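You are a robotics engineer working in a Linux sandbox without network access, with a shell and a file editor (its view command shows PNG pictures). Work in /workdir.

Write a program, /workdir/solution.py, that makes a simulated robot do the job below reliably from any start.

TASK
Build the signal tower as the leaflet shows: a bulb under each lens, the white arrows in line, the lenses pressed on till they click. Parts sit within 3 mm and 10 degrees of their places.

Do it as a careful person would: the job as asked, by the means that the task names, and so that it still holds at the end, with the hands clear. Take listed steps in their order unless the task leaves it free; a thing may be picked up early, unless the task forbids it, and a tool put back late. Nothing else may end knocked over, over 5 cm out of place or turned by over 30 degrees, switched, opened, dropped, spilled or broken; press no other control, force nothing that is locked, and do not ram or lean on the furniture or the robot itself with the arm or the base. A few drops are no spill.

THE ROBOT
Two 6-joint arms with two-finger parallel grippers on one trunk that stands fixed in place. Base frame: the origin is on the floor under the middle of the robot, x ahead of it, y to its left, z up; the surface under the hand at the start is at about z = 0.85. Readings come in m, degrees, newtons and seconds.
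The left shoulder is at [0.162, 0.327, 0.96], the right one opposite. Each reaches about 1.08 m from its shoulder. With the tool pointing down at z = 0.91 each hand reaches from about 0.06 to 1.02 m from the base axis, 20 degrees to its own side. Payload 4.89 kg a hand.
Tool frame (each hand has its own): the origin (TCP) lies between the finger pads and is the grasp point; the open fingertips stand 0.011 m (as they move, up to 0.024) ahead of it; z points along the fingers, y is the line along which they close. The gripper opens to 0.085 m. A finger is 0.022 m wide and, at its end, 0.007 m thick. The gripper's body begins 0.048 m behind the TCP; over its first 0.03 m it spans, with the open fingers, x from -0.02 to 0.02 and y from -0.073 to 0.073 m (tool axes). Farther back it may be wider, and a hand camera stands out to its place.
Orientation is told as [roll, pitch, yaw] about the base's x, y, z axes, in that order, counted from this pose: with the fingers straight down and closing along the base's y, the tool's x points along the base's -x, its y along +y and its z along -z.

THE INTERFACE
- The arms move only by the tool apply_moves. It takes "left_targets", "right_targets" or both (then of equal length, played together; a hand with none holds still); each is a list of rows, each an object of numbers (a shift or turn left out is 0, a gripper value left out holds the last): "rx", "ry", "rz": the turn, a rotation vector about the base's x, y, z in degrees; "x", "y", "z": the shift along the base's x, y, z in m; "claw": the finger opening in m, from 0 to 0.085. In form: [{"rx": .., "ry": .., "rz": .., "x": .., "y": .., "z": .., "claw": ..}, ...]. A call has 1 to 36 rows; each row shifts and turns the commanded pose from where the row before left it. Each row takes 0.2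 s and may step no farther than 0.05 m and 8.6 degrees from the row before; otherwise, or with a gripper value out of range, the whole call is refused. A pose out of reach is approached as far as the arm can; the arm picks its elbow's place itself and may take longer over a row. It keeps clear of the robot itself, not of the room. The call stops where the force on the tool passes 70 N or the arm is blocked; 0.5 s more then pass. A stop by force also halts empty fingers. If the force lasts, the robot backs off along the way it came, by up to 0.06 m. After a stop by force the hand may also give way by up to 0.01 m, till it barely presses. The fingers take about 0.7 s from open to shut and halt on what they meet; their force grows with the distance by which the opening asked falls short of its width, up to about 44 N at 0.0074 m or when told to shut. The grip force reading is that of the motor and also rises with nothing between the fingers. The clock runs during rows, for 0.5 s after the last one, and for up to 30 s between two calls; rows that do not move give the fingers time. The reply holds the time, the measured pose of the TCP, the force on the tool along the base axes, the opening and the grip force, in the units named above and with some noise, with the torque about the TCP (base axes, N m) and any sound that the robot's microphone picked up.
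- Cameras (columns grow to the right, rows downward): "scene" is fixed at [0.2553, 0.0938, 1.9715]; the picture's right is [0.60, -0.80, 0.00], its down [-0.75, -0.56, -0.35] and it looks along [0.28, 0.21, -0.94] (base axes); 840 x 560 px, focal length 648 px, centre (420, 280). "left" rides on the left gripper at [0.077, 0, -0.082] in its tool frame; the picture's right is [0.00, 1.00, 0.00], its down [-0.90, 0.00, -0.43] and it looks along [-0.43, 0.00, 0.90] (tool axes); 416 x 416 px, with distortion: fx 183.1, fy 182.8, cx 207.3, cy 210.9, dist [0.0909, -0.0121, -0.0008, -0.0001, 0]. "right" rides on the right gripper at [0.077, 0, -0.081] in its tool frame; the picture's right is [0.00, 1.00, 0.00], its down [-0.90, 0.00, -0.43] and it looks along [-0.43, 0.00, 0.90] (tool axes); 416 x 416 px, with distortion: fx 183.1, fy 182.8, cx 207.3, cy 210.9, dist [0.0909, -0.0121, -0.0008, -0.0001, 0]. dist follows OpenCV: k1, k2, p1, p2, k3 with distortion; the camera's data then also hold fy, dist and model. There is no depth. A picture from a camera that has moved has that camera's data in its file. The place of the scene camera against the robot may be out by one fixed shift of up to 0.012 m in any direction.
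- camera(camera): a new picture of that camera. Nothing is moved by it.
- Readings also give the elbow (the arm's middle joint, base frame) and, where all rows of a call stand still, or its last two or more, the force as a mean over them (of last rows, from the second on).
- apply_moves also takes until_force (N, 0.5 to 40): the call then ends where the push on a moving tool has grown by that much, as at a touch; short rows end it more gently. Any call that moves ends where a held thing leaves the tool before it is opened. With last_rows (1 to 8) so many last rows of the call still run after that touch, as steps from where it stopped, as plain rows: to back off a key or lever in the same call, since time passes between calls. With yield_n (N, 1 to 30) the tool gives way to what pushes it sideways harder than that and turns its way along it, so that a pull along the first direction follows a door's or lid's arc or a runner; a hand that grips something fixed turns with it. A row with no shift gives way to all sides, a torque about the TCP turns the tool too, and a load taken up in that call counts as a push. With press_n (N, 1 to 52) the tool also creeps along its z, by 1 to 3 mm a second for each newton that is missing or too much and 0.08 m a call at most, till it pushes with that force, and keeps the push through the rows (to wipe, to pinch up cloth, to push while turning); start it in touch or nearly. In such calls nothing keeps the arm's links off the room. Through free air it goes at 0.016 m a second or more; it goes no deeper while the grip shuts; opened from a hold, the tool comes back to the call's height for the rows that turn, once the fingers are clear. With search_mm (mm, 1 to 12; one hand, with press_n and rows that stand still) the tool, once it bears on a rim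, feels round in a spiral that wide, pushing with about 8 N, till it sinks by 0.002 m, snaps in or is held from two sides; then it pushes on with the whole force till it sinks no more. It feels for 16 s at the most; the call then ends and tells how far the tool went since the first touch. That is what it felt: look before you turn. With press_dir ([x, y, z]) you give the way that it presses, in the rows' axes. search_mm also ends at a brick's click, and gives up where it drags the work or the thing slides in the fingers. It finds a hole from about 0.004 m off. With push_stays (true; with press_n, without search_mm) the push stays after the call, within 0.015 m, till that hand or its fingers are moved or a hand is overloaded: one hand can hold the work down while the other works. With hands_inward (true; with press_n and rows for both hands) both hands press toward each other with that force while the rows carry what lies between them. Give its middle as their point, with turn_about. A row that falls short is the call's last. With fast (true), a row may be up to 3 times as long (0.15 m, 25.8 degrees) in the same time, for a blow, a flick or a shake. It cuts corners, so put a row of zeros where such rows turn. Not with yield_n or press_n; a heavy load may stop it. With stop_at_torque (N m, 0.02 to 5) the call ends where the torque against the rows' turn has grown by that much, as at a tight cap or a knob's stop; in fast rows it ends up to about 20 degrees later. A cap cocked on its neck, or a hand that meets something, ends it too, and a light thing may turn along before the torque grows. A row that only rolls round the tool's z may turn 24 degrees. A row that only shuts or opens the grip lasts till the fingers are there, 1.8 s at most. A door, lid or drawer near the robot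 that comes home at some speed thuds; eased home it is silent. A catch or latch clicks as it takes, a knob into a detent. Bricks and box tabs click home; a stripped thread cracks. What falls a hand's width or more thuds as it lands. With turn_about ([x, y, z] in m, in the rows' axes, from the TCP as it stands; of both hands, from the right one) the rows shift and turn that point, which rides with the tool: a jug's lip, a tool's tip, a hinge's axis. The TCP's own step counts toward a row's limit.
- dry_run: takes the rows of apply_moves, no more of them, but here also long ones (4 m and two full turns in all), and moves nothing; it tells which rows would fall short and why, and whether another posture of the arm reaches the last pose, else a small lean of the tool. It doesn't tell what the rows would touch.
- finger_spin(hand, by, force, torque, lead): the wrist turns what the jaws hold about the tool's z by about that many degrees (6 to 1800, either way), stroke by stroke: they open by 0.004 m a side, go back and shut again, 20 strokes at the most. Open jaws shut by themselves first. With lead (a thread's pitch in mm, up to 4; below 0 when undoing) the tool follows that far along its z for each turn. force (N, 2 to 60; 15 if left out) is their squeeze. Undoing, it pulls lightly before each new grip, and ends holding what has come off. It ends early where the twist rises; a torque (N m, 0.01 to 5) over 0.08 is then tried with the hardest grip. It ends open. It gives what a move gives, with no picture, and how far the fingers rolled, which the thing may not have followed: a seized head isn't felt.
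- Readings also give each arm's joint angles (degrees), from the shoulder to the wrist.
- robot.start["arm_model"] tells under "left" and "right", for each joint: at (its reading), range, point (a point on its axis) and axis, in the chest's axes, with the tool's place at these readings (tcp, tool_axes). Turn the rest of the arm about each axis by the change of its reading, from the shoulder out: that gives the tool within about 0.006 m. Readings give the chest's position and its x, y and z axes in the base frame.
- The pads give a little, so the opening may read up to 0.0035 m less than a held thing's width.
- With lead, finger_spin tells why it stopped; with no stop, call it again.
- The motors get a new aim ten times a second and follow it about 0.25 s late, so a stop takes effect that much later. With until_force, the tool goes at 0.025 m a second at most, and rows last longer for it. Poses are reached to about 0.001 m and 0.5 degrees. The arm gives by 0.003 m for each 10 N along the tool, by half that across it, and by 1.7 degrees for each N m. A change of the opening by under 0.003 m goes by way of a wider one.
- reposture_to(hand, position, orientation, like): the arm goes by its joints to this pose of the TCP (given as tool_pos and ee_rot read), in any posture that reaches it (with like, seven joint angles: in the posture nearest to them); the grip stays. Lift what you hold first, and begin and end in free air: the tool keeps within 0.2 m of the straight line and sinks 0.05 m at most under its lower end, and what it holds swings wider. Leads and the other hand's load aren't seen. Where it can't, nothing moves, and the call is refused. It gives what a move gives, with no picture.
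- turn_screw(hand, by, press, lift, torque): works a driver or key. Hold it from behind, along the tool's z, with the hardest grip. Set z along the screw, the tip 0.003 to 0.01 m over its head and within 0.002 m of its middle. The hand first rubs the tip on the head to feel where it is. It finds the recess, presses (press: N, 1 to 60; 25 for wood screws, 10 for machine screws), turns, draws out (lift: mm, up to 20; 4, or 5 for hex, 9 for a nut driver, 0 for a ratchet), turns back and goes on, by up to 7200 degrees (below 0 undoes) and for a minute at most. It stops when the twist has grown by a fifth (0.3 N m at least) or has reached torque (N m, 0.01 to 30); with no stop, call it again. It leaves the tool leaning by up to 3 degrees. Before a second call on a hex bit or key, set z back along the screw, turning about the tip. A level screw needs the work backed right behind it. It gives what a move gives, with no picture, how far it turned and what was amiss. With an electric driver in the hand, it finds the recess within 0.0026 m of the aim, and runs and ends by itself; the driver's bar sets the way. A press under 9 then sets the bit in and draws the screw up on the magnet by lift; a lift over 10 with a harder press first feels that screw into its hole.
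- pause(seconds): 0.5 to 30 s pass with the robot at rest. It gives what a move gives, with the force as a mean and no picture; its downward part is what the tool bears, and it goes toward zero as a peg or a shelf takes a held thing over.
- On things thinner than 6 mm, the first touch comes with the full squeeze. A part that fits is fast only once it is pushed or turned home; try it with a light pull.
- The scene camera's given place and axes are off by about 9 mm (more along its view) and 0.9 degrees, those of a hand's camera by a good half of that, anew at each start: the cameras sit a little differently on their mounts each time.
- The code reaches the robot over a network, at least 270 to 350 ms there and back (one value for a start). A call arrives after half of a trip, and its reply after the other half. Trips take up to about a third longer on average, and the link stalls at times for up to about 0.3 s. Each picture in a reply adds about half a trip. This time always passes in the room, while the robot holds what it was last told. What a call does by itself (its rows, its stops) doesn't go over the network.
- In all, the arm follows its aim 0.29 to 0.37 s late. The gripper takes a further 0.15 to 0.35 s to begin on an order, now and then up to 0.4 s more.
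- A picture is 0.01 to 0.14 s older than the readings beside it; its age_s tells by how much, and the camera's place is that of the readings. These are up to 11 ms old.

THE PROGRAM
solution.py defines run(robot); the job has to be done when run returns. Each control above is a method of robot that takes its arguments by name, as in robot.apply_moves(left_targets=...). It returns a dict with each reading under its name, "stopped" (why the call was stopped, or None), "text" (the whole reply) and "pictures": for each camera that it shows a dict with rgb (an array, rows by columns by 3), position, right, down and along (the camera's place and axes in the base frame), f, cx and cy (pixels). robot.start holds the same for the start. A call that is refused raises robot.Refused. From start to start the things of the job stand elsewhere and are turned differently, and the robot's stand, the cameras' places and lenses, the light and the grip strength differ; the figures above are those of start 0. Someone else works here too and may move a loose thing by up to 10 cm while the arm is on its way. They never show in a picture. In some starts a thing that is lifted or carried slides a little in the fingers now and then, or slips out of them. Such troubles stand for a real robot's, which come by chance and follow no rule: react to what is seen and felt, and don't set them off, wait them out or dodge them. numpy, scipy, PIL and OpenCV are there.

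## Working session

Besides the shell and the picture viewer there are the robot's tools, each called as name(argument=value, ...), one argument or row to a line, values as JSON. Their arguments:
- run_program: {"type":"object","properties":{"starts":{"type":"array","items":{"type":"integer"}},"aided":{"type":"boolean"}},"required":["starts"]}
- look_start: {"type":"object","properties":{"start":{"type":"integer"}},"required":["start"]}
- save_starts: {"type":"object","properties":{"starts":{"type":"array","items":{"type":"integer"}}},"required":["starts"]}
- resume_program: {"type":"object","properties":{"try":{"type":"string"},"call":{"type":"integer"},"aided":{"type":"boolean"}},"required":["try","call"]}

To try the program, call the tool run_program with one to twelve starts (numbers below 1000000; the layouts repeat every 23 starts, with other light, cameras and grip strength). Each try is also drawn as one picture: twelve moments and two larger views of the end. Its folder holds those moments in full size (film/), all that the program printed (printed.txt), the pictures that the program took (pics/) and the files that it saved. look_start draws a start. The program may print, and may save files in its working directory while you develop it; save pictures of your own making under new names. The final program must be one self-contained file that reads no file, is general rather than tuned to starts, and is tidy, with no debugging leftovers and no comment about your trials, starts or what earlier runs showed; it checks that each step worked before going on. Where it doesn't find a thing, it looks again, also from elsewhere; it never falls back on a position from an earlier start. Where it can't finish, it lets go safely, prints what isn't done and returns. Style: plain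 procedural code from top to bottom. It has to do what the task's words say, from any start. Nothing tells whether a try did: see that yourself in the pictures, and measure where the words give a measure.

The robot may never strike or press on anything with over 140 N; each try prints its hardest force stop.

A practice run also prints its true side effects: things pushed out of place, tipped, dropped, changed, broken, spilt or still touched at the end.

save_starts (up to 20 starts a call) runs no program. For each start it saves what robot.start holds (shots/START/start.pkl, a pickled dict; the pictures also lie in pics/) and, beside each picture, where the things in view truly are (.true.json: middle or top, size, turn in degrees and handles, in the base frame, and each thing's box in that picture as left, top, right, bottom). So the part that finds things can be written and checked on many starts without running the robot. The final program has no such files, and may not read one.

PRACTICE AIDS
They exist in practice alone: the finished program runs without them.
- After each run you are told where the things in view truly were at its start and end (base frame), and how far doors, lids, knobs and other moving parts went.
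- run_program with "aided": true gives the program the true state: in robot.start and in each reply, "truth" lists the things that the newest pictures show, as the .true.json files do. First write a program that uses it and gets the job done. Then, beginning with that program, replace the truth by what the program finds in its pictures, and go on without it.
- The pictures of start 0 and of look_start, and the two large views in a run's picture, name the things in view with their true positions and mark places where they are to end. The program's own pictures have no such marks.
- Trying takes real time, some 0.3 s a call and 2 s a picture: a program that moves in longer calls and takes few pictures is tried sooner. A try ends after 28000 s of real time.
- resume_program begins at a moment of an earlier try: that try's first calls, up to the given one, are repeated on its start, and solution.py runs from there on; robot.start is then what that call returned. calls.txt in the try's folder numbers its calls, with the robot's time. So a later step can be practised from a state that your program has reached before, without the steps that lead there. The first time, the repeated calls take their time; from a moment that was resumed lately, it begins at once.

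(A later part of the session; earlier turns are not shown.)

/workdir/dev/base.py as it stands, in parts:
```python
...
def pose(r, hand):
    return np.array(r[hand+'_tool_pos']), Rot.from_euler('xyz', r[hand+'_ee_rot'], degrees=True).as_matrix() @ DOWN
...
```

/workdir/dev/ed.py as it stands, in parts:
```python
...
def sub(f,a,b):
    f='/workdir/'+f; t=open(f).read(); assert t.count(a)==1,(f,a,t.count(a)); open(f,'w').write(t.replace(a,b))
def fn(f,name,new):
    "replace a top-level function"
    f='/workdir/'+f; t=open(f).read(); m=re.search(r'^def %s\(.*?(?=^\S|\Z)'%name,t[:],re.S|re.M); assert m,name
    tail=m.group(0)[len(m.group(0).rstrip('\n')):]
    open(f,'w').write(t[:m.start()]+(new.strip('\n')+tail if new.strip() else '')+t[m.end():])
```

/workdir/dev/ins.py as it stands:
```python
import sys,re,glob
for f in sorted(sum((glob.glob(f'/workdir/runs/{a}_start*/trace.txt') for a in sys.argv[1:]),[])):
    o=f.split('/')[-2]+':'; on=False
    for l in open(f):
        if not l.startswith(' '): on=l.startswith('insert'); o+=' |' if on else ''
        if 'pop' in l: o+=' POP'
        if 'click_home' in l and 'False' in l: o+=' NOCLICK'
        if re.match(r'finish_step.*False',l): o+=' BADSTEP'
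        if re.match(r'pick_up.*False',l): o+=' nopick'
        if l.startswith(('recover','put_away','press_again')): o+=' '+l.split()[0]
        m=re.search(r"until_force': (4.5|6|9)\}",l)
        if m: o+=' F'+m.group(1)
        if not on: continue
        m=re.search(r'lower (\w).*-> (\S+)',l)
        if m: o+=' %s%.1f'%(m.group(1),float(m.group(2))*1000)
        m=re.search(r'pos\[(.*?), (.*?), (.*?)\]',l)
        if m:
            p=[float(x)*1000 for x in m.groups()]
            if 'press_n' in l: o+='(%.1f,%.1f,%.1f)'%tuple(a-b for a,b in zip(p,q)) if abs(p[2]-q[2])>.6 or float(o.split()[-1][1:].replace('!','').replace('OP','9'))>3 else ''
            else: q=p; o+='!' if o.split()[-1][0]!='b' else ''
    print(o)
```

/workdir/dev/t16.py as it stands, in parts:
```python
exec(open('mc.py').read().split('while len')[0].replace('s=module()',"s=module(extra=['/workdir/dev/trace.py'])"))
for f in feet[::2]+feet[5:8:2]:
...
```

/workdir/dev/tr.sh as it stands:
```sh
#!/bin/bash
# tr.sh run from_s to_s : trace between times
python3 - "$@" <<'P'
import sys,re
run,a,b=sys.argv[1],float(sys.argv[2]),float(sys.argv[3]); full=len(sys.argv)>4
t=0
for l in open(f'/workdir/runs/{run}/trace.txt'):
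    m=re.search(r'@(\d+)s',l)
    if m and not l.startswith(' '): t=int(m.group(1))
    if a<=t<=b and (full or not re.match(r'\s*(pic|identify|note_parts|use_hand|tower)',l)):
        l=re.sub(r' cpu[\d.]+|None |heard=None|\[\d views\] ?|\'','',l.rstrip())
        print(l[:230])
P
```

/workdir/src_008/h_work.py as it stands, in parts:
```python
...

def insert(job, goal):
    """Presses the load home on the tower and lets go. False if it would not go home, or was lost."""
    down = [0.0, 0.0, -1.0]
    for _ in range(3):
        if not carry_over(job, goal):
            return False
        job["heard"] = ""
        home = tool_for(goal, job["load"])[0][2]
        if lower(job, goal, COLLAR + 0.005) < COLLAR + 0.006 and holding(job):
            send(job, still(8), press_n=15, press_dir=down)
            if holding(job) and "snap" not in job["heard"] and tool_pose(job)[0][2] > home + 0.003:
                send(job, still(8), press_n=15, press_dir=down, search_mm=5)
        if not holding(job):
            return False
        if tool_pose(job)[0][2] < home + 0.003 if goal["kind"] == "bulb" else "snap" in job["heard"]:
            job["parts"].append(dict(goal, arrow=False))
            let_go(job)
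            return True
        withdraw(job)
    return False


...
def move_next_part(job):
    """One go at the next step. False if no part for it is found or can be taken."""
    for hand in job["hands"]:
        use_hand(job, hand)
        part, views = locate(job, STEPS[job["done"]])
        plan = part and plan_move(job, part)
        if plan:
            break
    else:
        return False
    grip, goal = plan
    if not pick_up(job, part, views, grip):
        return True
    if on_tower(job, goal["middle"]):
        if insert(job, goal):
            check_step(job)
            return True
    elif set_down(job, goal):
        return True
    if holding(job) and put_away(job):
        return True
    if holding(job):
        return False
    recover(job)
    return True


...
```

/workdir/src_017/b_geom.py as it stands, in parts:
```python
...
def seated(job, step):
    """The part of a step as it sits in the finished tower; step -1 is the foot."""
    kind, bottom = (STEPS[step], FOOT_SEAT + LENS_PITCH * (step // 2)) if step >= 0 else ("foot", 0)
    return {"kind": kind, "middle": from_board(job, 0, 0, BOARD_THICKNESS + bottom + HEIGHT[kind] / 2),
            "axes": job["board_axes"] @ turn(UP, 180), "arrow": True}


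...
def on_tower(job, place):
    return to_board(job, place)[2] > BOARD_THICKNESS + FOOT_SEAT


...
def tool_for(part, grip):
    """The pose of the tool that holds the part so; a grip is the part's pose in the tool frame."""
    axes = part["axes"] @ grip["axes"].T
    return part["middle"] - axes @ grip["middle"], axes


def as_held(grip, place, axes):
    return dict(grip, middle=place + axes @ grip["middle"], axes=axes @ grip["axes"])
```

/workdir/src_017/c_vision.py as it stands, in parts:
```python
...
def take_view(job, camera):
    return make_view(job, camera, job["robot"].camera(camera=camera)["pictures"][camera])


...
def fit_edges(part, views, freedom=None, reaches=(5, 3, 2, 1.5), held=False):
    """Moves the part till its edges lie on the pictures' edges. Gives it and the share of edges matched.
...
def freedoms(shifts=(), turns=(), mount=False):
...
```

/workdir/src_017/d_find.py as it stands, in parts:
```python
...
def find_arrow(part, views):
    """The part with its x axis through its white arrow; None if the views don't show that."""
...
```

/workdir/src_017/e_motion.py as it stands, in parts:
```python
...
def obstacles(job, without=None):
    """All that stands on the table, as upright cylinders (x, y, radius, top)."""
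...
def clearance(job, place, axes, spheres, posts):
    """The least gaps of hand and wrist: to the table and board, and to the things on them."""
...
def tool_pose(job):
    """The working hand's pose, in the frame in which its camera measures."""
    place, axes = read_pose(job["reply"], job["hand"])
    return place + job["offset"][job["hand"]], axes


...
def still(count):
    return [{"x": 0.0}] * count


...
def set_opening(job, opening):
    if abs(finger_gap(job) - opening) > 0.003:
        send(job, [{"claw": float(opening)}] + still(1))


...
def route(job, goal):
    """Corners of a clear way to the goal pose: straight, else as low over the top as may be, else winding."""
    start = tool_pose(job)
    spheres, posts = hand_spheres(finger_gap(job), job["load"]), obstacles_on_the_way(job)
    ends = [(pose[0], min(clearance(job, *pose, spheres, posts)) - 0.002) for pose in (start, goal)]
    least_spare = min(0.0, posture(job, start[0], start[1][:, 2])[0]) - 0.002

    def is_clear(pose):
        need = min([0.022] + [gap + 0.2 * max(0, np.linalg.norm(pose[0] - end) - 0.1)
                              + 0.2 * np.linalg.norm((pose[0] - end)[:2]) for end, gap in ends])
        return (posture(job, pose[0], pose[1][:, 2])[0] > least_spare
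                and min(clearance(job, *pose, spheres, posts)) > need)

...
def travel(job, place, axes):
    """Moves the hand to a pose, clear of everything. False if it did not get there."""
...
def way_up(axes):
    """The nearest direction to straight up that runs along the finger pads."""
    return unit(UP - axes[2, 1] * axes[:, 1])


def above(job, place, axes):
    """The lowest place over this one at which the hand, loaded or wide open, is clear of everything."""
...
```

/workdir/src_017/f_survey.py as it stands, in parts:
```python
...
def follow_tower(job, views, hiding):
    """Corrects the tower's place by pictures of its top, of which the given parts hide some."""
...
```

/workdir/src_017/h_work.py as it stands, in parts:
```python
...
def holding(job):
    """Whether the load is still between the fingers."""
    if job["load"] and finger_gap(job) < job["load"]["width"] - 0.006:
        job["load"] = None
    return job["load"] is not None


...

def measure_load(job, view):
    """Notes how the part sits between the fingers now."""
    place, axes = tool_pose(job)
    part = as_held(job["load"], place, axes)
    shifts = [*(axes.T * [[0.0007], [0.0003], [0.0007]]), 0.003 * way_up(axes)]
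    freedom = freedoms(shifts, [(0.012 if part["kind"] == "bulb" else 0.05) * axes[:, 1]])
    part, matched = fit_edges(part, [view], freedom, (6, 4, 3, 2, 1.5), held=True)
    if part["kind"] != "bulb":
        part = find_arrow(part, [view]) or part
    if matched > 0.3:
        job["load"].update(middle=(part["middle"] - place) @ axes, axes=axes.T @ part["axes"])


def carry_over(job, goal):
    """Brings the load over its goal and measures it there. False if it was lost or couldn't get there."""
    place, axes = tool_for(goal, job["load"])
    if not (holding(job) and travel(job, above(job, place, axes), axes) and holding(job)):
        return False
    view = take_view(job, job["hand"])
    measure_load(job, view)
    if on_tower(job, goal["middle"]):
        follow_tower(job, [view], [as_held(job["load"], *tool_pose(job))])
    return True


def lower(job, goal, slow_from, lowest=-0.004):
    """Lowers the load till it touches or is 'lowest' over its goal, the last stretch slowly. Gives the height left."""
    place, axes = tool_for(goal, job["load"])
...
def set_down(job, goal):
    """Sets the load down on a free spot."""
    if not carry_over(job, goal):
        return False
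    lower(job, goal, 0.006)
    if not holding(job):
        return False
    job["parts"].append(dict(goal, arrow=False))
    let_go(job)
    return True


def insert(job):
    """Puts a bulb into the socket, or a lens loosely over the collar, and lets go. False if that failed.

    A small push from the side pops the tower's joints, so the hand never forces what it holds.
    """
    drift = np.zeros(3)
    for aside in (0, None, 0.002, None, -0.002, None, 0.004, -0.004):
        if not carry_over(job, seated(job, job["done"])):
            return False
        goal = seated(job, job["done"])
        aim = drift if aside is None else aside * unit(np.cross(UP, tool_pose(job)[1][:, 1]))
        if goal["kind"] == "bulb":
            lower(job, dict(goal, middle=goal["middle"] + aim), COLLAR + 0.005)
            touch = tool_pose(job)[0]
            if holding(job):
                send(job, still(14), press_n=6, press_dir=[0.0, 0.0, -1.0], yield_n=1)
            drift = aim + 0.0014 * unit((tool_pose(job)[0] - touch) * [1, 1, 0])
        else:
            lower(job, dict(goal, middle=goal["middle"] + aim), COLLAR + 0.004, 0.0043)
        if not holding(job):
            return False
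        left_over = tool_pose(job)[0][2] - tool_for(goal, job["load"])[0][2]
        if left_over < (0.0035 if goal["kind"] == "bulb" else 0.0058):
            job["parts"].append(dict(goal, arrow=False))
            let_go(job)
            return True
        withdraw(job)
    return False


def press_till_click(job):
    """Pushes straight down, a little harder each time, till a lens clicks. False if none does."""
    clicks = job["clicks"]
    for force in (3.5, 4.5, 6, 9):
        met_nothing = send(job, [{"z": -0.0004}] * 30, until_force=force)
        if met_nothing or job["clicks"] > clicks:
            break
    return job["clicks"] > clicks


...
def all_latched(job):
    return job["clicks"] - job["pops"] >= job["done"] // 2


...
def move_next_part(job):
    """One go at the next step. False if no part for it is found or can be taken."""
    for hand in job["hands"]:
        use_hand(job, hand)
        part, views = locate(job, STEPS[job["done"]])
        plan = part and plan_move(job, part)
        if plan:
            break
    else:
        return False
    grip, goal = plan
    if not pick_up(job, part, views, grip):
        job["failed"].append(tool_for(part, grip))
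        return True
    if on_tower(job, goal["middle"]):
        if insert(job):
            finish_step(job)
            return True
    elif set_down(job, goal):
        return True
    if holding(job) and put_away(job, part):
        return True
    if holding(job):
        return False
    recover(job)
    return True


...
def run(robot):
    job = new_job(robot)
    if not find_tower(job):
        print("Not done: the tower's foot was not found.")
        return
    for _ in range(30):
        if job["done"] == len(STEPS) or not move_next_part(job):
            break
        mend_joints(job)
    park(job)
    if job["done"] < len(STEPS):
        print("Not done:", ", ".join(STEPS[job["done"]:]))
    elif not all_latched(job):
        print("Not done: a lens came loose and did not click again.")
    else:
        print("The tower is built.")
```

```bash
cd /workdir/dev; cat > /tmp/e.py <<'E'
import sys; sys.path.insert(0,'/workdir/dev')
from ed import *
W='src/h_work.py'
fn(W,'measure_load','''
def measure_load(job, view):
    """Notes how the part sits between the fingers now; it may have slid down."""
    place, axes = tool_pose(job)
    held = as_held(job["load"], place, axes)
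    shifts = [*(axes.T * [[0.0007], [0.0003], [0.0007]]), 0.003 * way_up(axes)]
    freedom = freedoms(shifts, [(0.012 if held["kind"] == "bulb" else 0.05) * axes[:, 1]])
    guesses = [dict(held, middle=held["middle"] - slid * way_up(axes)) for slid in np.arange(0, 0.025, 0.006)]
    fits = [fit_edges(guess, [view], freedom, (6, 4, 3, 2, 1.5), held=True) for guess in guesses]
    part, matched = max(fits, key=lambda fit: fit[1] - 12 * np.linalg.norm(fit[0]["middle"] - held["middle"]))
    if part["kind"] != "bulb":
        part = find_arrow(part, [view]) or part
    if matched > 0.27:
        job["load"].update(middle=(part["middle"] - place) @ axes, axes=axes.T @ part["axes"])
''')
fn(W,'carry_over','''
def carry_over(job, goal):
    """Brings the load over its goal and measures it there. False if it was lost or couldn't get there."""
    if not holding(job):
        return False
    place, axes = tool_for(goal, job["load"])
    if not (travel(job, above(job, place, axes), axes) and holding(job)):
        return False
    view = take_view(job, job["hand"])
    measure_load(job, view)
    if on_tower(job, goal["middle"]):
        follow_tower(job, [view], [as_held(job["load"], *tool_pose(job))])
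    return True
''')
sub(W,'def insert(job):','def insert(job, goal):')
sub(W,'''        if not carry_over(job, seated(job, job["done"])):
            return False
        goal = seated(job, job["done"])
''','''        if not carry_over(job, goal):
            return False
        goal = dict(goal, middle=seated(job, job["done"])["middle"])
''')
sub(W,'still(14), press_n=6','still(20), press_n=6')
sub(W,'        if insert(job):','        if insert(job, goal):')
sub(W,'''                press_till_click(job)
                set_opening(job, grip["opening"])''','''                if not all_latched(job):
                    press_till_click(job)
                set_opening(job, grip["opening"])''')
sub('src/e_motion.py','''    ends = [(pose[0], min(''','''    if min(clearance(job, *goal, spheres, obstacles(job))) < 0:
        return None
    ends = [(pose[0], min(''')
E
python3 /tmp/e.py; cd ..; dev/build.sh dev/trace.py; rm -rf src_018; cp -r src src_018
```

```text
1565 solution.py
```

run_program(
  starts=[45,100,101,102,103,104,105,106,107,108,109,110],
)

```text
start 45: the program ran to its end; ended at 648 s after 230 calls; force stops 0; side effects: none; picture: runs/018_start45/film.png
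truly, at the start (base frame, m): bulb middle [0.722, 0.086, 0.877], turned -79.0 degrees; bulb middle [0.738, -0.16, 0.865], turned 44.0 degrees; bulb middle [0.946, 0.109, 0.877], turned -116.0 degrees; green lens middle [0.587, -0.013, 0.881], turned 112.0 degrees; orange lens middle [0.788, 0.195, 0.874], turned -135.0 degrees; red lens middle [0.541, -0.095, 0.883], turned -38.0 degrees; black cylinder middle [0.796, -0.136, 0.909], turned -24.0 degrees; tower foot middle [0.742, -0.007, 0.903], turned -135.0 degrees; black cylinder middle [0.796, -0.21, 0.909], turned 13.0 degrees; grey kit board middle [0.739, -0.003, 0.86], turned -135.0 degrees; black cylinder middle [0.87, -0.134, 0.909], turned -61.0 degrees; black cylinder middle [0.871, -0.207, 0.909], turned 50.0 degrees
truly, at the end (base frame, m): bulb middle [0.742, -0.007, 1.032], turned 173.0 degrees; bulb middle [0.742, -0.007, 0.992], turned -130.0 degrees; green lens middle [0.742, -0.007, 0.961], turned -134.0 degrees; orange lens middle [0.742, -0.007, 1.001], turned -137.0 degrees; red lens middle [0.742, -0.007, 1.038], turned -134.0 degrees
truly, parts that move: emergency stop button slides from 0 (shut) to 5 (open) mm: 0 at the start, 0 to 0 on the way, 0 at the end; loose front film margin turns from -100 (shut) to 100 (open) degrees: 0.1 at the start, 0.1 to 0.1 on the way, 0.1 at the end; loose back film margin turns from -100 (shut) to 100 (open) degrees: -0 at the start, -0 to -0 on the way, -0 at the end
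The red slipped from the fingers.
The tower is built.
heard [(91, 'snap'), (142, 'snap'), (178, 'thud'), (227, 'snap')]

start 100: the program ran to its end; ended at 615 s after 214 calls; force stops 0; side effects: none; picture: runs/018_start100/film.png
truly, at the start (base frame, m): bulb middle [0.754, -0.274, 0.877], turned -28.0 degrees; bulb middle [0.633, -0.152, 0.865], turned 11.0 degrees; bulb middle [0.949, -0.035, 0.877], turned -42.0 degrees; green lens middle [0.863, -0.124, 0.886], turned 81.0 degrees; orange lens middle [0.749, -0.059, 0.88], turned -146.0 degrees; red lens middle [0.594, -0.221, 0.878], turned 126.0 degrees; black cylinder middle [0.831, -0.387, 0.909], turned 13.0 degrees; black cylinder middle [0.832, -0.313, 0.909], turned -24.0 degrees; tower foot middle [0.778, -0.184, 0.903], turned -135.0 degrees; grey kit board middle [0.774, -0.18, 0.86], turned -135.0 degrees
truly, at the end (base frame, m): bulb middle [0.778, -0.183, 0.992], turned 71.0 degrees; bulb middle [0.778, -0.183, 1.032], turned 110.0 degrees; bulb middle [0.778, -0.184, 0.952], turned 57.0 degrees; green lens middle [0.778, -0.184, 0.961], turned -133.0 degrees; orange lens middle [0.778, -0.184, 1.001], turned -134.0 degrees; red lens middle [0.778, -0.184, 1.038], turned -134.0 degrees
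truly, parts that move: loose front film margin turns from -100 (shut) to 100 (open) degrees: 0.1 at the start, 0.1 to 0.1 on the way, 0.1 at the end; emergency stop button slides from 0 (shut) to 5 (open) mm: 0 at the start, 0 to 0 on the way, 0 at the end
The tower is built.
heard [(75, 'snap'), (149, 'snap'), (211, 'snap')]

start 101: the program ran to its end; ended at 504 s after 183 calls; force stops 0; side effects: none; picture: runs/018_start101/film.png
truly, at the start (base frame, m): bulb middle [0.856, 0.211, 0.877], turned -101.0 degrees; bulb middle [0.939, 0.198, 0.877], turned 177.0 degrees; bulb middle [0.655, -0.042, 0.877], turned 80.0 degrees; green lens middle [0.652, 0.06, 0.88], turned 160.0 degrees; orange lens middle [0.728, -0.064, 0.886], turned 135.0 degrees; red lens middle [0.725, 0.172, 0.871], turned -46.0 degrees; black cylinder middle [0.831, -0.175, 0.909], turned 13.0 degrees; black cylinder middle [0.832, -0.101, 0.909], turned -24.0 degrees; tower foot middle [0.778, 0.028, 0.903], turned -135.0 degrees; grey kit board middle [0.774, 0.032, 0.86], turned -135.0 degrees
truly, at the end (base frame, m): green lens middle [0.778, 0.028, 0.961], turned -132.0 degrees; orange lens middle [0.778, 0.028, 1.001], turned -135.0 degrees; red lens middle [0.778, 0.028, 1.038], turned -136.0 degrees
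truly, parts that move: loose front film margin turns from -100 (shut) to 100 (open) degrees: 0.1 at the start, 0.1 to 0.1 on the way, 0.1 at the end; emergency stop button slides from 0 (shut) to 5 (open) mm: 0 at the start, 0 to 0 on the way, 0 at the end
The tower is built.
heard [(70, 'snap'), (121, 'snap'), (138, 'pop'), (151, 'snap'), (180, 'snap')]

start 102: the program ran to its end; ended at 691 s after 246 calls; force stops 0; side effects: none; picture: runs/018_start102/film.png
truly, at the start (base frame, m): bulb middle [0.384, 0.613, 0.865], turned -11.0 degrees; bulb middle [0.527, 0.348, 0.877], turned -178.0 degrees; bulb middle [0.413, 0.471, 0.865], turned 8.0 degrees; green lens middle [0.631, 0.23, 0.88], turned 48.0 degrees; orange lens middle [0.465, 0.295, 0.886], turned 77.0 degrees; red lens middle [0.382, 0.126, 0.871], turned 87.0 degrees; tower foot middle [0.53, 0.42, 0.903], turned -90.0 degrees; grey kit board middle [0.525, 0.42, 0.86], turned -90.0 degrees; black cylinder middle [0.66, 0.367, 0.909], turned 21.0 degrees; black cylinder middle [0.71, 0.42, 0.909], turned -16.0 degrees; black cylinder middle [0.759, 0.474, 0.909], turned -53.0 degrees
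truly, at the end (base frame, m): green lens middle [0.53, 0.42, 0.961], turned -89.0 degrees; orange lens middle [0.53, 0.42, 1.001], turned -89.0 degrees; red lens middle [0.53, 0.42, 1.038], turned -89.0 degrees; tower foot middle [0.53, 0.42, 0.903], turned -90.0 degrees; grey kit board middle [0.525, 0.42, 0.86], turned -90.0 degrees
truly, parts that move: emergency stop button slides from 0 (shut) to 5 (open) mm: 0 at the start, 0 to 0 on the way, 0 at the end
The red slipped from the fingers.
The tower is built.
heard [(84, 'snap'), (138, 'snap'), (243, 'snap')]

start 103: the program ran to its end; ended at 550 s after 198 calls; force stops 0; side effects: none; picture: runs/018_start103/film.png
truly, at the start (base frame, m): bulb middle [0.604, 0.454, 0.877], turned 87.0 degrees; bulb middle [0.653, 0.479, 0.865], turned -76.0 degrees; bulb middle [0.414, 0.624, 0.865], turned -47.0 degrees; green lens middle [0.4, 0.305, 0.874], turned -72.0 degrees; orange lens middle [0.515, 0.617, 0.886], turned 165.0 degrees; red lens middle [0.399, 0.546, 0.871], turned -162.0 degrees; black cylinder middle [0.711, 0.314, 0.909], turned 58.0 degrees
truly, at the end (base frame, m): green lens middle [0.53, 0.42, 0.961], turned -89.0 degrees; orange lens middle [0.53, 0.42, 1.001], turned -90.0 degrees; red lens middle [0.53, 0.42, 1.038], turned -90.0 degrees; tower foot middle [0.53, 0.42, 0.903], turned -90.0 degrees; grey kit board middle [0.525, 0.42, 0.86], turned -90.0 degrees
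truly, parts that move: emergency stop button slides from 0 (shut) to 5 (open) mm: 0 at the start, 0 to 0 on the way, 0 at the end
The tower is built.
heard [(91, 'snap'), (144, 'snap'), (195, 'snap')]

start 104: the program ran to its end; ended at 618 s after 220 calls; force stops 0; side effects: none; picture: runs/018_start104/film.png
truly, at the start (base frame, m): bulb middle [0.403, 0.454, 0.865], turned -85.0 degrees; bulb middle [0.418, 0.193, 0.865], turned 146.0 degrees; bulb middle [0.505, 0.648, 0.858], turned 171.0 degrees; green lens middle [0.496, 0.124, 0.886], turned 25.0 degrees; orange lens middle [0.511, 0.274, 0.886], turned -97.0 degrees; red lens middle [0.601, 0.115, 0.878], turned 11.0 degrees; tower foot middle [0.53, 0.37, 0.903], turned -90.0 degrees; grey kit board middle [0.525, 0.37, 0.86], turned -90.0 degrees
truly, at the end (base frame, m): green lens middle [0.53, 0.37, 0.961], turned -89.0 degrees; orange lens middle [0.53, 0.37, 1.001], turned -91.0 degrees; red lens middle [0.53, 0.37, 1.038], turned -89.0 degrees; tower foot middle [0.53, 0.37, 0.903], turned -90.0 degrees; grey kit board middle [0.525, 0.37, 0.86], turned -90.0 degrees
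truly, parts that move: emergency stop button slides from 0 (shut) to 5 (open) mm: 0 at the start, 0 to 0 on the way, 0 at the end; loose back film margin turns from -100 (shut) to 100 (open) degrees: -0 at the start, -0 to -0 on the way, -0 at the end; loose front film margin turns from -100 (shut) to 100 (open) degrees: 0.1 at the start, 0.1 to 0.1 on the way, 0.1 at the end
The tower is built.
heard [(75, 'snap'), (126, 'snap'), (217, 'snap')]

start 105: the program ran to its end; ended at 880 s after 306 calls; force stops 0; side effects: none; picture: runs/018_start105/film.png
truly, at the start (base frame, m): bulb middle [0.577, 0.72, 0.865], turned -17.0 degrees; bulb middle [0.624, 0.663, 0.877], turned 40.0 degrees; bulb middle [0.523, 0.253, 0.877], turned -170.0 degrees; green lens middle [0.61, 0.179, 0.886], turned 150.0 degrees; orange lens middle [0.476, 0.697, 0.874], turned 99.0 degrees; red lens middle [0.437, 0.382, 0.871], turned -133.0 degrees; tower foot middle [0.58, 0.42, 0.903], turned -90.0 degrees; grey kit board middle [0.575, 0.42, 0.86], turned -90.0 degrees; black cylinder middle [0.71, 0.367, 0.909], turned 21.0 degrees; black cylinder middle [0.76, 0.42, 0.909], turned -16.0 degrees
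truly, at the end (base frame, m): green lens middle [0.58, 0.42, 0.961], turned -88.0 degrees; orange lens middle [0.58, 0.42, 1.001], turned -90.0 degrees; red lens middle [0.58, 0.42, 1.038], turned -90.0 degrees; tower foot middle [0.58, 0.42, 0.903], turned -90.0 degrees; grey kit board middle [0.575, 0.42, 0.86], turned -90.0 degrees
truly, parts that move: emergency stop button slides from 0 (shut) to 5 (open) mm: 0 at the start, 0 to 0 on the way, 0 at the end; loose front film margin turns from -100 (shut) to 100 (open) degrees: 0.1 at the start, 0.1 to 0.1 on the way, 0.1 at the end
The orange slipped from the fingers.
The orange slipped from the fingers.
The tower is built.
heard [(70, 'snap'), (252, 'snap'), (303, 'snap')]

start 106: the program ran to its end; ended at 496 s after 183 calls; force stops 0; side effects: none; picture: runs/018_start106/film.png
truly, at the start (base frame, m): bulb middle [0.97, 0.092, 0.865], turned 38.0 degrees; bulb middle [0.717, 0.13, 0.865], turned -161.0 degrees; bulb middle [0.721, -0.107, 0.877], turned -116.0 degrees; green lens middle [0.612, -0.145, 0.886], turned 58.0 degrees; orange lens middle [0.844, 0.116, 0.886], turned -17.0 degrees; red lens middle [0.728, -0.186, 0.871], turned -63.0 degrees; black cylinder middle [0.831, -0.175, 0.909], turned 13.0 degrees; black cylinder middle [0.832, -0.101, 0.909], turned -24.0 degrees; tower foot middle [0.778, 0.028, 0.903], turned -135.0 degrees; grey kit board middle [0.774, 0.032, 0.86], turned -135.0 degrees; black cylinder middle [0.906, -0.171, 0.909], turned 50.0 degrees; black cylinder middle [0.905, -0.099, 0.909], turned -61.0 degrees
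truly, at the end (base frame, m): green lens middle [0.778, 0.028, 0.961], turned -135.0 degrees; orange lens middle [0.778, 0.028, 1.001], turned -135.0 degrees; red lens middle [0.778, 0.028, 1.038], turned -136.0 degrees
truly, parts that move: emergency stop button slides from 0 (shut) to 5 (open) mm: 0 at the start, 0 to 0 on the way, 0 at the end
The tower is built.
heard [(72, 'snap'), (124, 'snap'), (180, 'snap')]

start 107: the program ran to its end; ended at 518 s after 185 calls; force stops 0; side effects: none; picture: runs/018_start107/film.png
truly, at the start (base frame, m): bulb middle [0.757, 0.381, 0.865], turned 106.0 degrees; bulb middle [0.68, 0.584, 0.877], turned -88.0 degrees; bulb middle [0.526, 0.516, 0.865], turned -16.0 degrees; green lens middle [0.588, 0.229, 0.886], turned 73.0 degrees; orange lens middle [0.523, 0.575, 0.88], turned -180.0 degrees; red lens middle [0.492, 0.332, 0.871], turned 28.0 degrees; tower foot middle [0.63, 0.37, 0.903], turned -90.0 degrees; grey kit board middle [0.625, 0.37, 0.86], turned -90.0 degrees; black cylinder middle [0.76, 0.317, 0.909], turned 21.0 degrees
truly, at the end (base frame, m): green lens middle [0.63, 0.37, 0.961], turned -93.0 degrees; orange lens middle [0.63, 0.37, 1.001], turned -90.0 degrees; red lens middle [0.63, 0.37, 1.038], turned -90.0 degrees
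truly, parts that move: emergency stop button slides from 0 (shut) to 5 (open) mm: 0 at the start, 0 to 0 on the way, 0 at the end; loose back film margin turns from -100 (shut) to 100 (open) degrees: -0 at the start, -0 to -0 on the way, -0 at the end
The tower is built.
heard [(73, 'snap'), (126, 'snap'), (182, 'snap')]

start 108: the program ran to its end; ended at 520 s after 192 calls; force stops 0; side effects: none; picture: runs/018_start108/film.png
truly, at the start (base frame, m): bulb middle [0.906, -0.174, 0.865], turned -33.0 degrees; bulb middle [0.632, -0.164, 0.865], turned 110.0 degrees; bulb middle [0.863, 0.102, 0.865], turned -22.0 degrees; green lens middle [0.774, -0.261, 0.886], turned -42.0 degrees; orange lens middle [1.023, -0.081, 0.88], turned -160.0 degrees; red lens middle [0.691, -0.29, 0.883], turned -39.0 degrees
truly, at the end (base frame, m): bulb middle [0.813, -0.148, 1.032], turned -152.0 degrees; bulb middle [0.813, -0.148, 0.952], turned 76.0 degrees; green lens middle [0.813, -0.148, 0.961], turned -135.0 degrees; orange lens middle [0.813, -0.148, 1.001], turned -135.0 degrees; red lens middle [0.813, -0.148, 1.038], turned -135.0 degrees
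truly, parts that move: emergency stop button slides from 0 (shut) to 5 (open) mm: 0 at the start, 0 to 0 on the way, 0 at the end; loose back film margin turns from -100 (shut) to 100 (open) degrees: -0 at the start, -0 to -0 on the way, -0 at the end
The tower is built.
heard [(70, 'snap'), (138, 'snap'), (189, 'snap')]

start 109: the program ran to its end; ended at 597 s after 205 calls; force stops 0; side effects: none; picture: runs/018_start109/film.png
truly, at the start (base frame, m): bulb middle [0.628, 0.462, 0.877], turned -89.0 degrees; bulb middle [0.759, 0.387, 0.865], turned 63.0 degrees; bulb middle [0.508, 0.258, 0.865], turned 175.0 degrees; green lens middle [0.578, 0.122, 0.886], turned -27.0 degrees; orange lens middle [0.515, 0.616, 0.874], turned -38.0 degrees; red lens middle [0.701, 0.479, 0.883], turned -17.0 degrees; tower foot middle [0.63, 0.37, 0.903], turned -90.0 degrees; grey kit board middle [0.625, 0.37, 0.86], turned -90.0 degrees
truly, at the end (base frame, m): green lens middle [0.63, 0.37, 0.961], turned -90.0 degrees; orange lens middle [0.63, 0.37, 1.001], turned -89.0 degrees; red lens middle [0.63, 0.37, 1.038], turned -89.0 degrees
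truly, parts that move: loose front film margin turns from -100 (shut) to 100 (open) degrees: 0.1 at the start, 0.1 to 0.1 on the way, 0.1 at the end
The tower is built.
heard [(75, 'snap'), (126, 'snap'), (202, 'snap')]

start 110: the program ran to its end; ended at 485 s after 177 calls; force stops 0; side effects: none; picture: runs/018_start110/film.png
truly, at the start (base frame, m): bulb middle [0.701, 0.561, 0.865], turned -146.0 degrees; bulb middle [0.433, 0.632, 0.865], turned 20.0 degrees; bulb middle [0.687, 0.474, 0.865], turned 152.0 degrees; green lens middle [0.623, 0.298, 0.886], turned 145.0 degrees; orange lens middle [0.466, 0.501, 0.874], turned -134.0 degrees; red lens middle [0.511, 0.313, 0.883], turned -91.0 degrees; tower foot middle [0.58, 0.42, 0.903], turned -90.0 degrees; grey kit board middle [0.575, 0.42, 0.86], turned -90.0 degrees; black cylinder middle [0.71, 0.367, 0.909], turned 21.0 degrees
truly, at the end (base frame, m): green lens middle [0.58, 0.42, 0.961], turned -92.0 degrees; orange lens middle [0.58, 0.42, 1.001], turned -89.0 degrees; red lens middle [0.58, 0.42, 1.038], turned -89.0 degrees; tower foot middle [0.58, 0.42, 0.903], turned -90.0 degrees; grey kit board middle [0.575, 0.42, 0.86], turned -90.0 degrees
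The tower is built.
heard [(72, 'snap'), (123, 'snap'), (174, 'snap')]
```

```bash
cd /workdir; ls v pics | head -80; python3 dev/ins.py 018 | cut -c1-250
```

```text
pics:

v:
a.png
leaf.png
m0.png
m1.png
m2.png
m3.png
018_start100: | b4.6(0.1,0.3,-6.1) | g3.1! | b3.9(-0.4,-1.0,-6.9) | o2.0 | b4.6(0.8,0.7,-6.0) | r3.6
018_start101: | b-0.4 | g3.9 | b7.5(-0.3,-1.3,-6.9) | o4.2 | b7.1 POP(-1.3,0.7,-7.4) press_again | r2.5!
018_start102: | b5.2(-1.0,-0.7,-6.5) | g3.8 | b5.0(-0.7,0.5,-6.1) | o4.2 | b-1.1 recover | r2.9
018_start103: nopick | b-1.4 | g4.0 | b0.3(-0.2,0.4,-0.9) | o4.2 | b-1.6 | r3.2
018_start104: | b3.7(-1.1,0.1,-6.8) | g3.7 | b-0.5 | o3.9 | b5.6(0.2,-0.1,-5.9) | r3.6
018_start105: | b1.0(0.2,-0.2,-2.3) | g3.5 | b4.2(0.0,0.0,-6.1) |! recover |! recover | o4.9 | b-1.2 | r3.7
018_start106: | b5.8(-0.2,0.1,-4.3) | g4.7 | b-0.7 | o4.3 F4.5 | b5.3(0.1,0.1,-5.9) | r6.1! r4.6
018_start107: | b6.4(0.0,-0.4,-6.2) | g3.7 | b-0.3 | o3.6 | b5.6(-0.2,-0.6,-6.3) | r3.7
018_start108: | b0.2 | g5.2 | b5.2(-0.6,1.3,-7.4) | o3.8 | b-0.7 | r4.3
018_start109: | b-0.5 | g4.0 | b-0.6 | o3.7 | b-0.7 | r4.8
018_start110: | b4.3(0.9,-0.1,-6.3) | g5.2 | b1.0(0.8,0.6,-4.4) | o3.9 | b5.9(-0.7,-0.7,-6.1) | r4.0
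018_start45: | b-0.4 | g3.6 | b4.1(0.5,0.4,-6.2) | o4.9! | b5.1(0.0,0.0,-6.0) |! recover | r4.5
```

View /workdir/v/leaf.png

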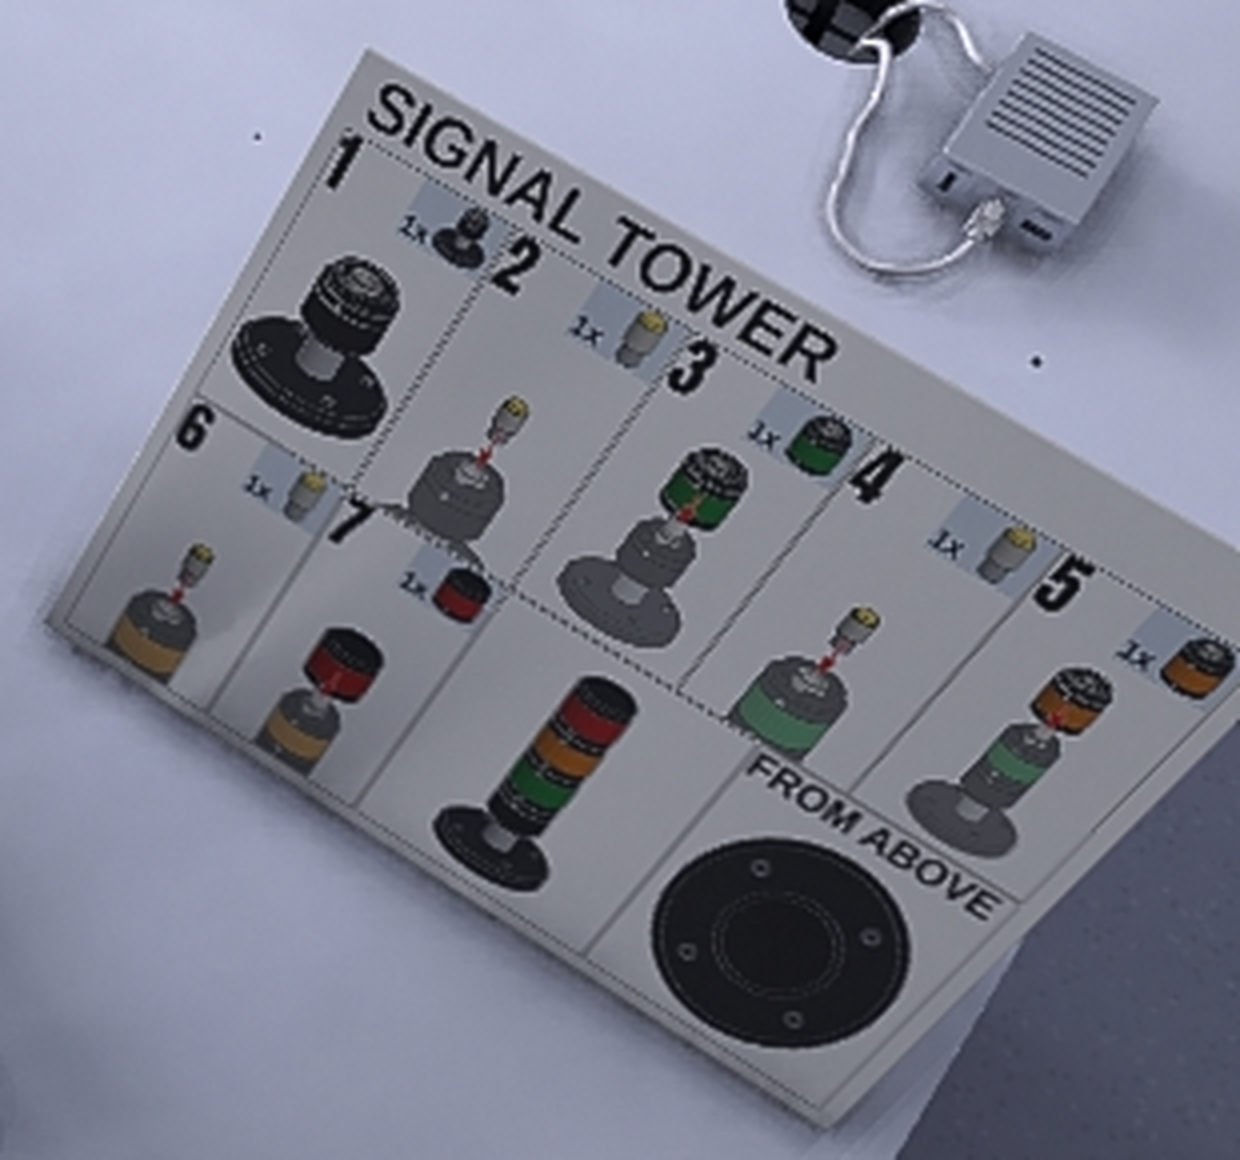

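```bash
cd /workdir; dev/tr.sh 018_start103 60 130; dev/tr.sh 018_start105 280 700 | grep -v "lower\|measure\|touch"
```

```text
examine bulb(654.6 477.6 865.4 t0 a37 s0.74) -> bulb(654.1 477.7 865.3 t0 a37 s0.85) @65s
plan_move bulb(654.1 477.7 865.3 t0 a37 s0.85) -> [grip(0.0 0.0 23.2 lean-0.0 spin-150 w0.041 c3) bulb(531.4 418.7 953.3 t0 a-179*)]  @65s
examine bulb(654.3 477.7 865.2 t0 a37 s0.85) -> [] bulb(654.3 477.7 865.2 t0 a37 s0.85) @117s
examine bulb(728.4 536.5 866.2 t0 a37 s0.87) -> bulb(728.4 537.0 864.8 t0 a37 s0.84) @129s
plan_move bulb(728.4 537.0 864.8 t0 a37 s0.84) -> [grip(0.8 0.0 23.2 lean7.5 spin-90 w0.041 c18) bulb(531.4 418.7 953.3 t0 a-179*)]  @129s
examine orange(476.4 695.7 874.7 t0 a35 s0.81) -> orange(476.2 695.4 875.1 t0 a9* s0.81) @295s
plan_move orange(476.2 695.4 875.1 t0 a9* s0.81) -> [grip(0.0 0.0 9.0 lean-0.0 spin-0 w0.075 c0) orange(580.2 418.8 1002.2 t0 a-180*)]  @295s
insert orange(580.2 418.8 1002.2 t0 a-180*) -> False  @320s
  travel [0.58, 0.419, 1.035]  -> False  @320s
recover  ->  @373s
  finish_step  -> False  @338s
  finish_step  -> True  @352s
examine orange(439.7 744.5 876.7 t177 a-92 s0.87) -> orange(440.1 746.4 874.8 t180 a-151 s0.85) @389s
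plan_move orange(440.1 746.4 874.8 t180 a-151 s0.85) -> [grip(1.6 0.0 5.7 lean127.5 spin-0 w0.075 c37) orange(428.5 657.8 876.1 t90 a-180)]  @389s
set_down orange(428.5 657.8 876.1 t90 a-180) -> True  @436s
examine orange(428.5 657.8 876.1 t90 a-180) -> orange(427.0 660.9 876.1 t89 a180 s0.81) @446s
plan_move orange(427.0 660.9 876.1 t89 a180 s0.81) -> [grip(1.4 0.0 8.4 lean45.0 spin-0 w0.075 c47) orange(428.5 657.8 875.2 t0 a150)]  @446s
set_down orange(428.5 657.8 875.2 t0 a150) -> True  @492s
examine orange(428.5 657.8 875.2 t0 a150) -> orange(427.5 658.3 875.1 t0 a78* s0.82) @508s
plan_move orange(427.5 658.3 875.1 t0 a78* s0.82) -> [grip(0.0 0.0 9.0 lean-0.0 spin-0 w0.075 c0) orange(580.2 418.8 1002.2 t0 a-180*)]  @508s
insert orange(580.2 418.8 1002.2 t0 a-180*) -> False  @530s
  travel [0.58, 0.419, 1.035]  -> False  @530s
recover  ->  @578s
  finish_step  -> False  @542s
  finish_step  -> True  @556s
examine orange(313.0 697.9 875.8 t88 a-75 s0.81) -> orange(313.0 697.8 876.1 t89 a-76 s0.79) @594s
plan_move orange(313.0 697.8 876.1 t89 a-76 s0.79) -> [grip(1.4 0.0 8.4 lean45.0 spin-0 w0.075 c31) orange(428.5 657.8 875.2 t0 a150)]  @594s
set_down orange(428.5 657.8 875.2 t0 a150) -> True  @635s
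examine orange(428.5 657.8 875.2 t0 a150) -> orange(428.5 657.8 875.1 t0 a2* s0.82) @664s
plan_move orange(428.5 657.8 875.1 t0 a2* s0.82) -> [grip(0.0 0.0 9.0 lean-0.0 spin-0 w0.075 c0) orange(580.2 418.8 1002.2 t0 a-180*)]  @664s
```

```bash
cd /workdir; cat > dev/drops.py <<'E'
import re,glob,numpy as np
for f in sorted(glob.glob('/workdir/runs/0[1-9]*/trace.txt')):
    if f.split('/')[3]<'015': continue
    L=open(f).read().split('\n'); o=None
    for i,l in enumerate(L):
        m=re.search(r'calibrate.*True \[(.*?)\]',l)
        if m: o=np.array(list(map(float,m.group(1).split(','))))/1000
        if 'left the tool' in l and o is not None:
            a=np.radians(0 if o[1]>.3 else -45); R=np.array([[np.cos(a),-np.sin(a),0],[np.sin(a),np.cos(a),0],[0,0,1]])
            p=np.array(eval(re.search(r'pos(\[.*?\])',l).group(1)))
            e=[x for x in L[i:] if x.startswith('plan_move')]
            q=re.search(r'plan_move (\w+)\((\S+) (\S+) (\S+) (\S+)',e[0]).groups() if e else None
            print(f.split('/')[3],re.search(r'in row \d+',l).group(0),L[i-1].split()[0],np.round((p-o)@R,3),'->',q and (q[0],np.round((np.array(list(map(float,q[1:4])))/1000-o)@R,3),q[4]),re.search(r'heard=.*',l).group(0))
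E
python3 dev/drops.py
```

```text
015_start1 in row 8 pick_up [-0.134 -0.103  0.105] -> ('orange', array([-0.169, -0.125,  0.024]), 't0') heard=None
015_start19 in row 13 travel [-0.141 -0.159  0.127] -> ('red', array([-0.293, -0.2  ,  0.02 ]), 't179') heard=None
016_start37 in row 7 travel [-0.016  0.147  0.218] -> ('orange', array([0.135, 0.155, 0.024]), 't89') heard=None
017_start34 in row 8 pick_up [-0.131 -0.117  0.105] -> ('green', array([-0.132, -0.115,  0.024]), 't0') heard=None
017_start45 in row 11 lower [-0.129 -0.082  0.071] -> None heard=None
017_start60 in row 9 travel [ 0.04  -0.063  0.231] -> ('red', array([ 0.247, -0.101,  0.024]), 't89') heard=thud
018_start105 in row 11 travel [-0.067  0.179  0.152] -> ('orange', array([-0.14 ,  0.328,  0.024]), 't180') heard=None
018_start105 in row 8 travel [-0.081  0.131  0.166] -> ('orange', array([-0.267,  0.279,  0.025]), 't89') heard=None
018_start45 in row 11 travel [-0.028 -0.069  0.239] -> ('red', array([-0.023, -0.132,  0.033]), 't0') heard=thud
```

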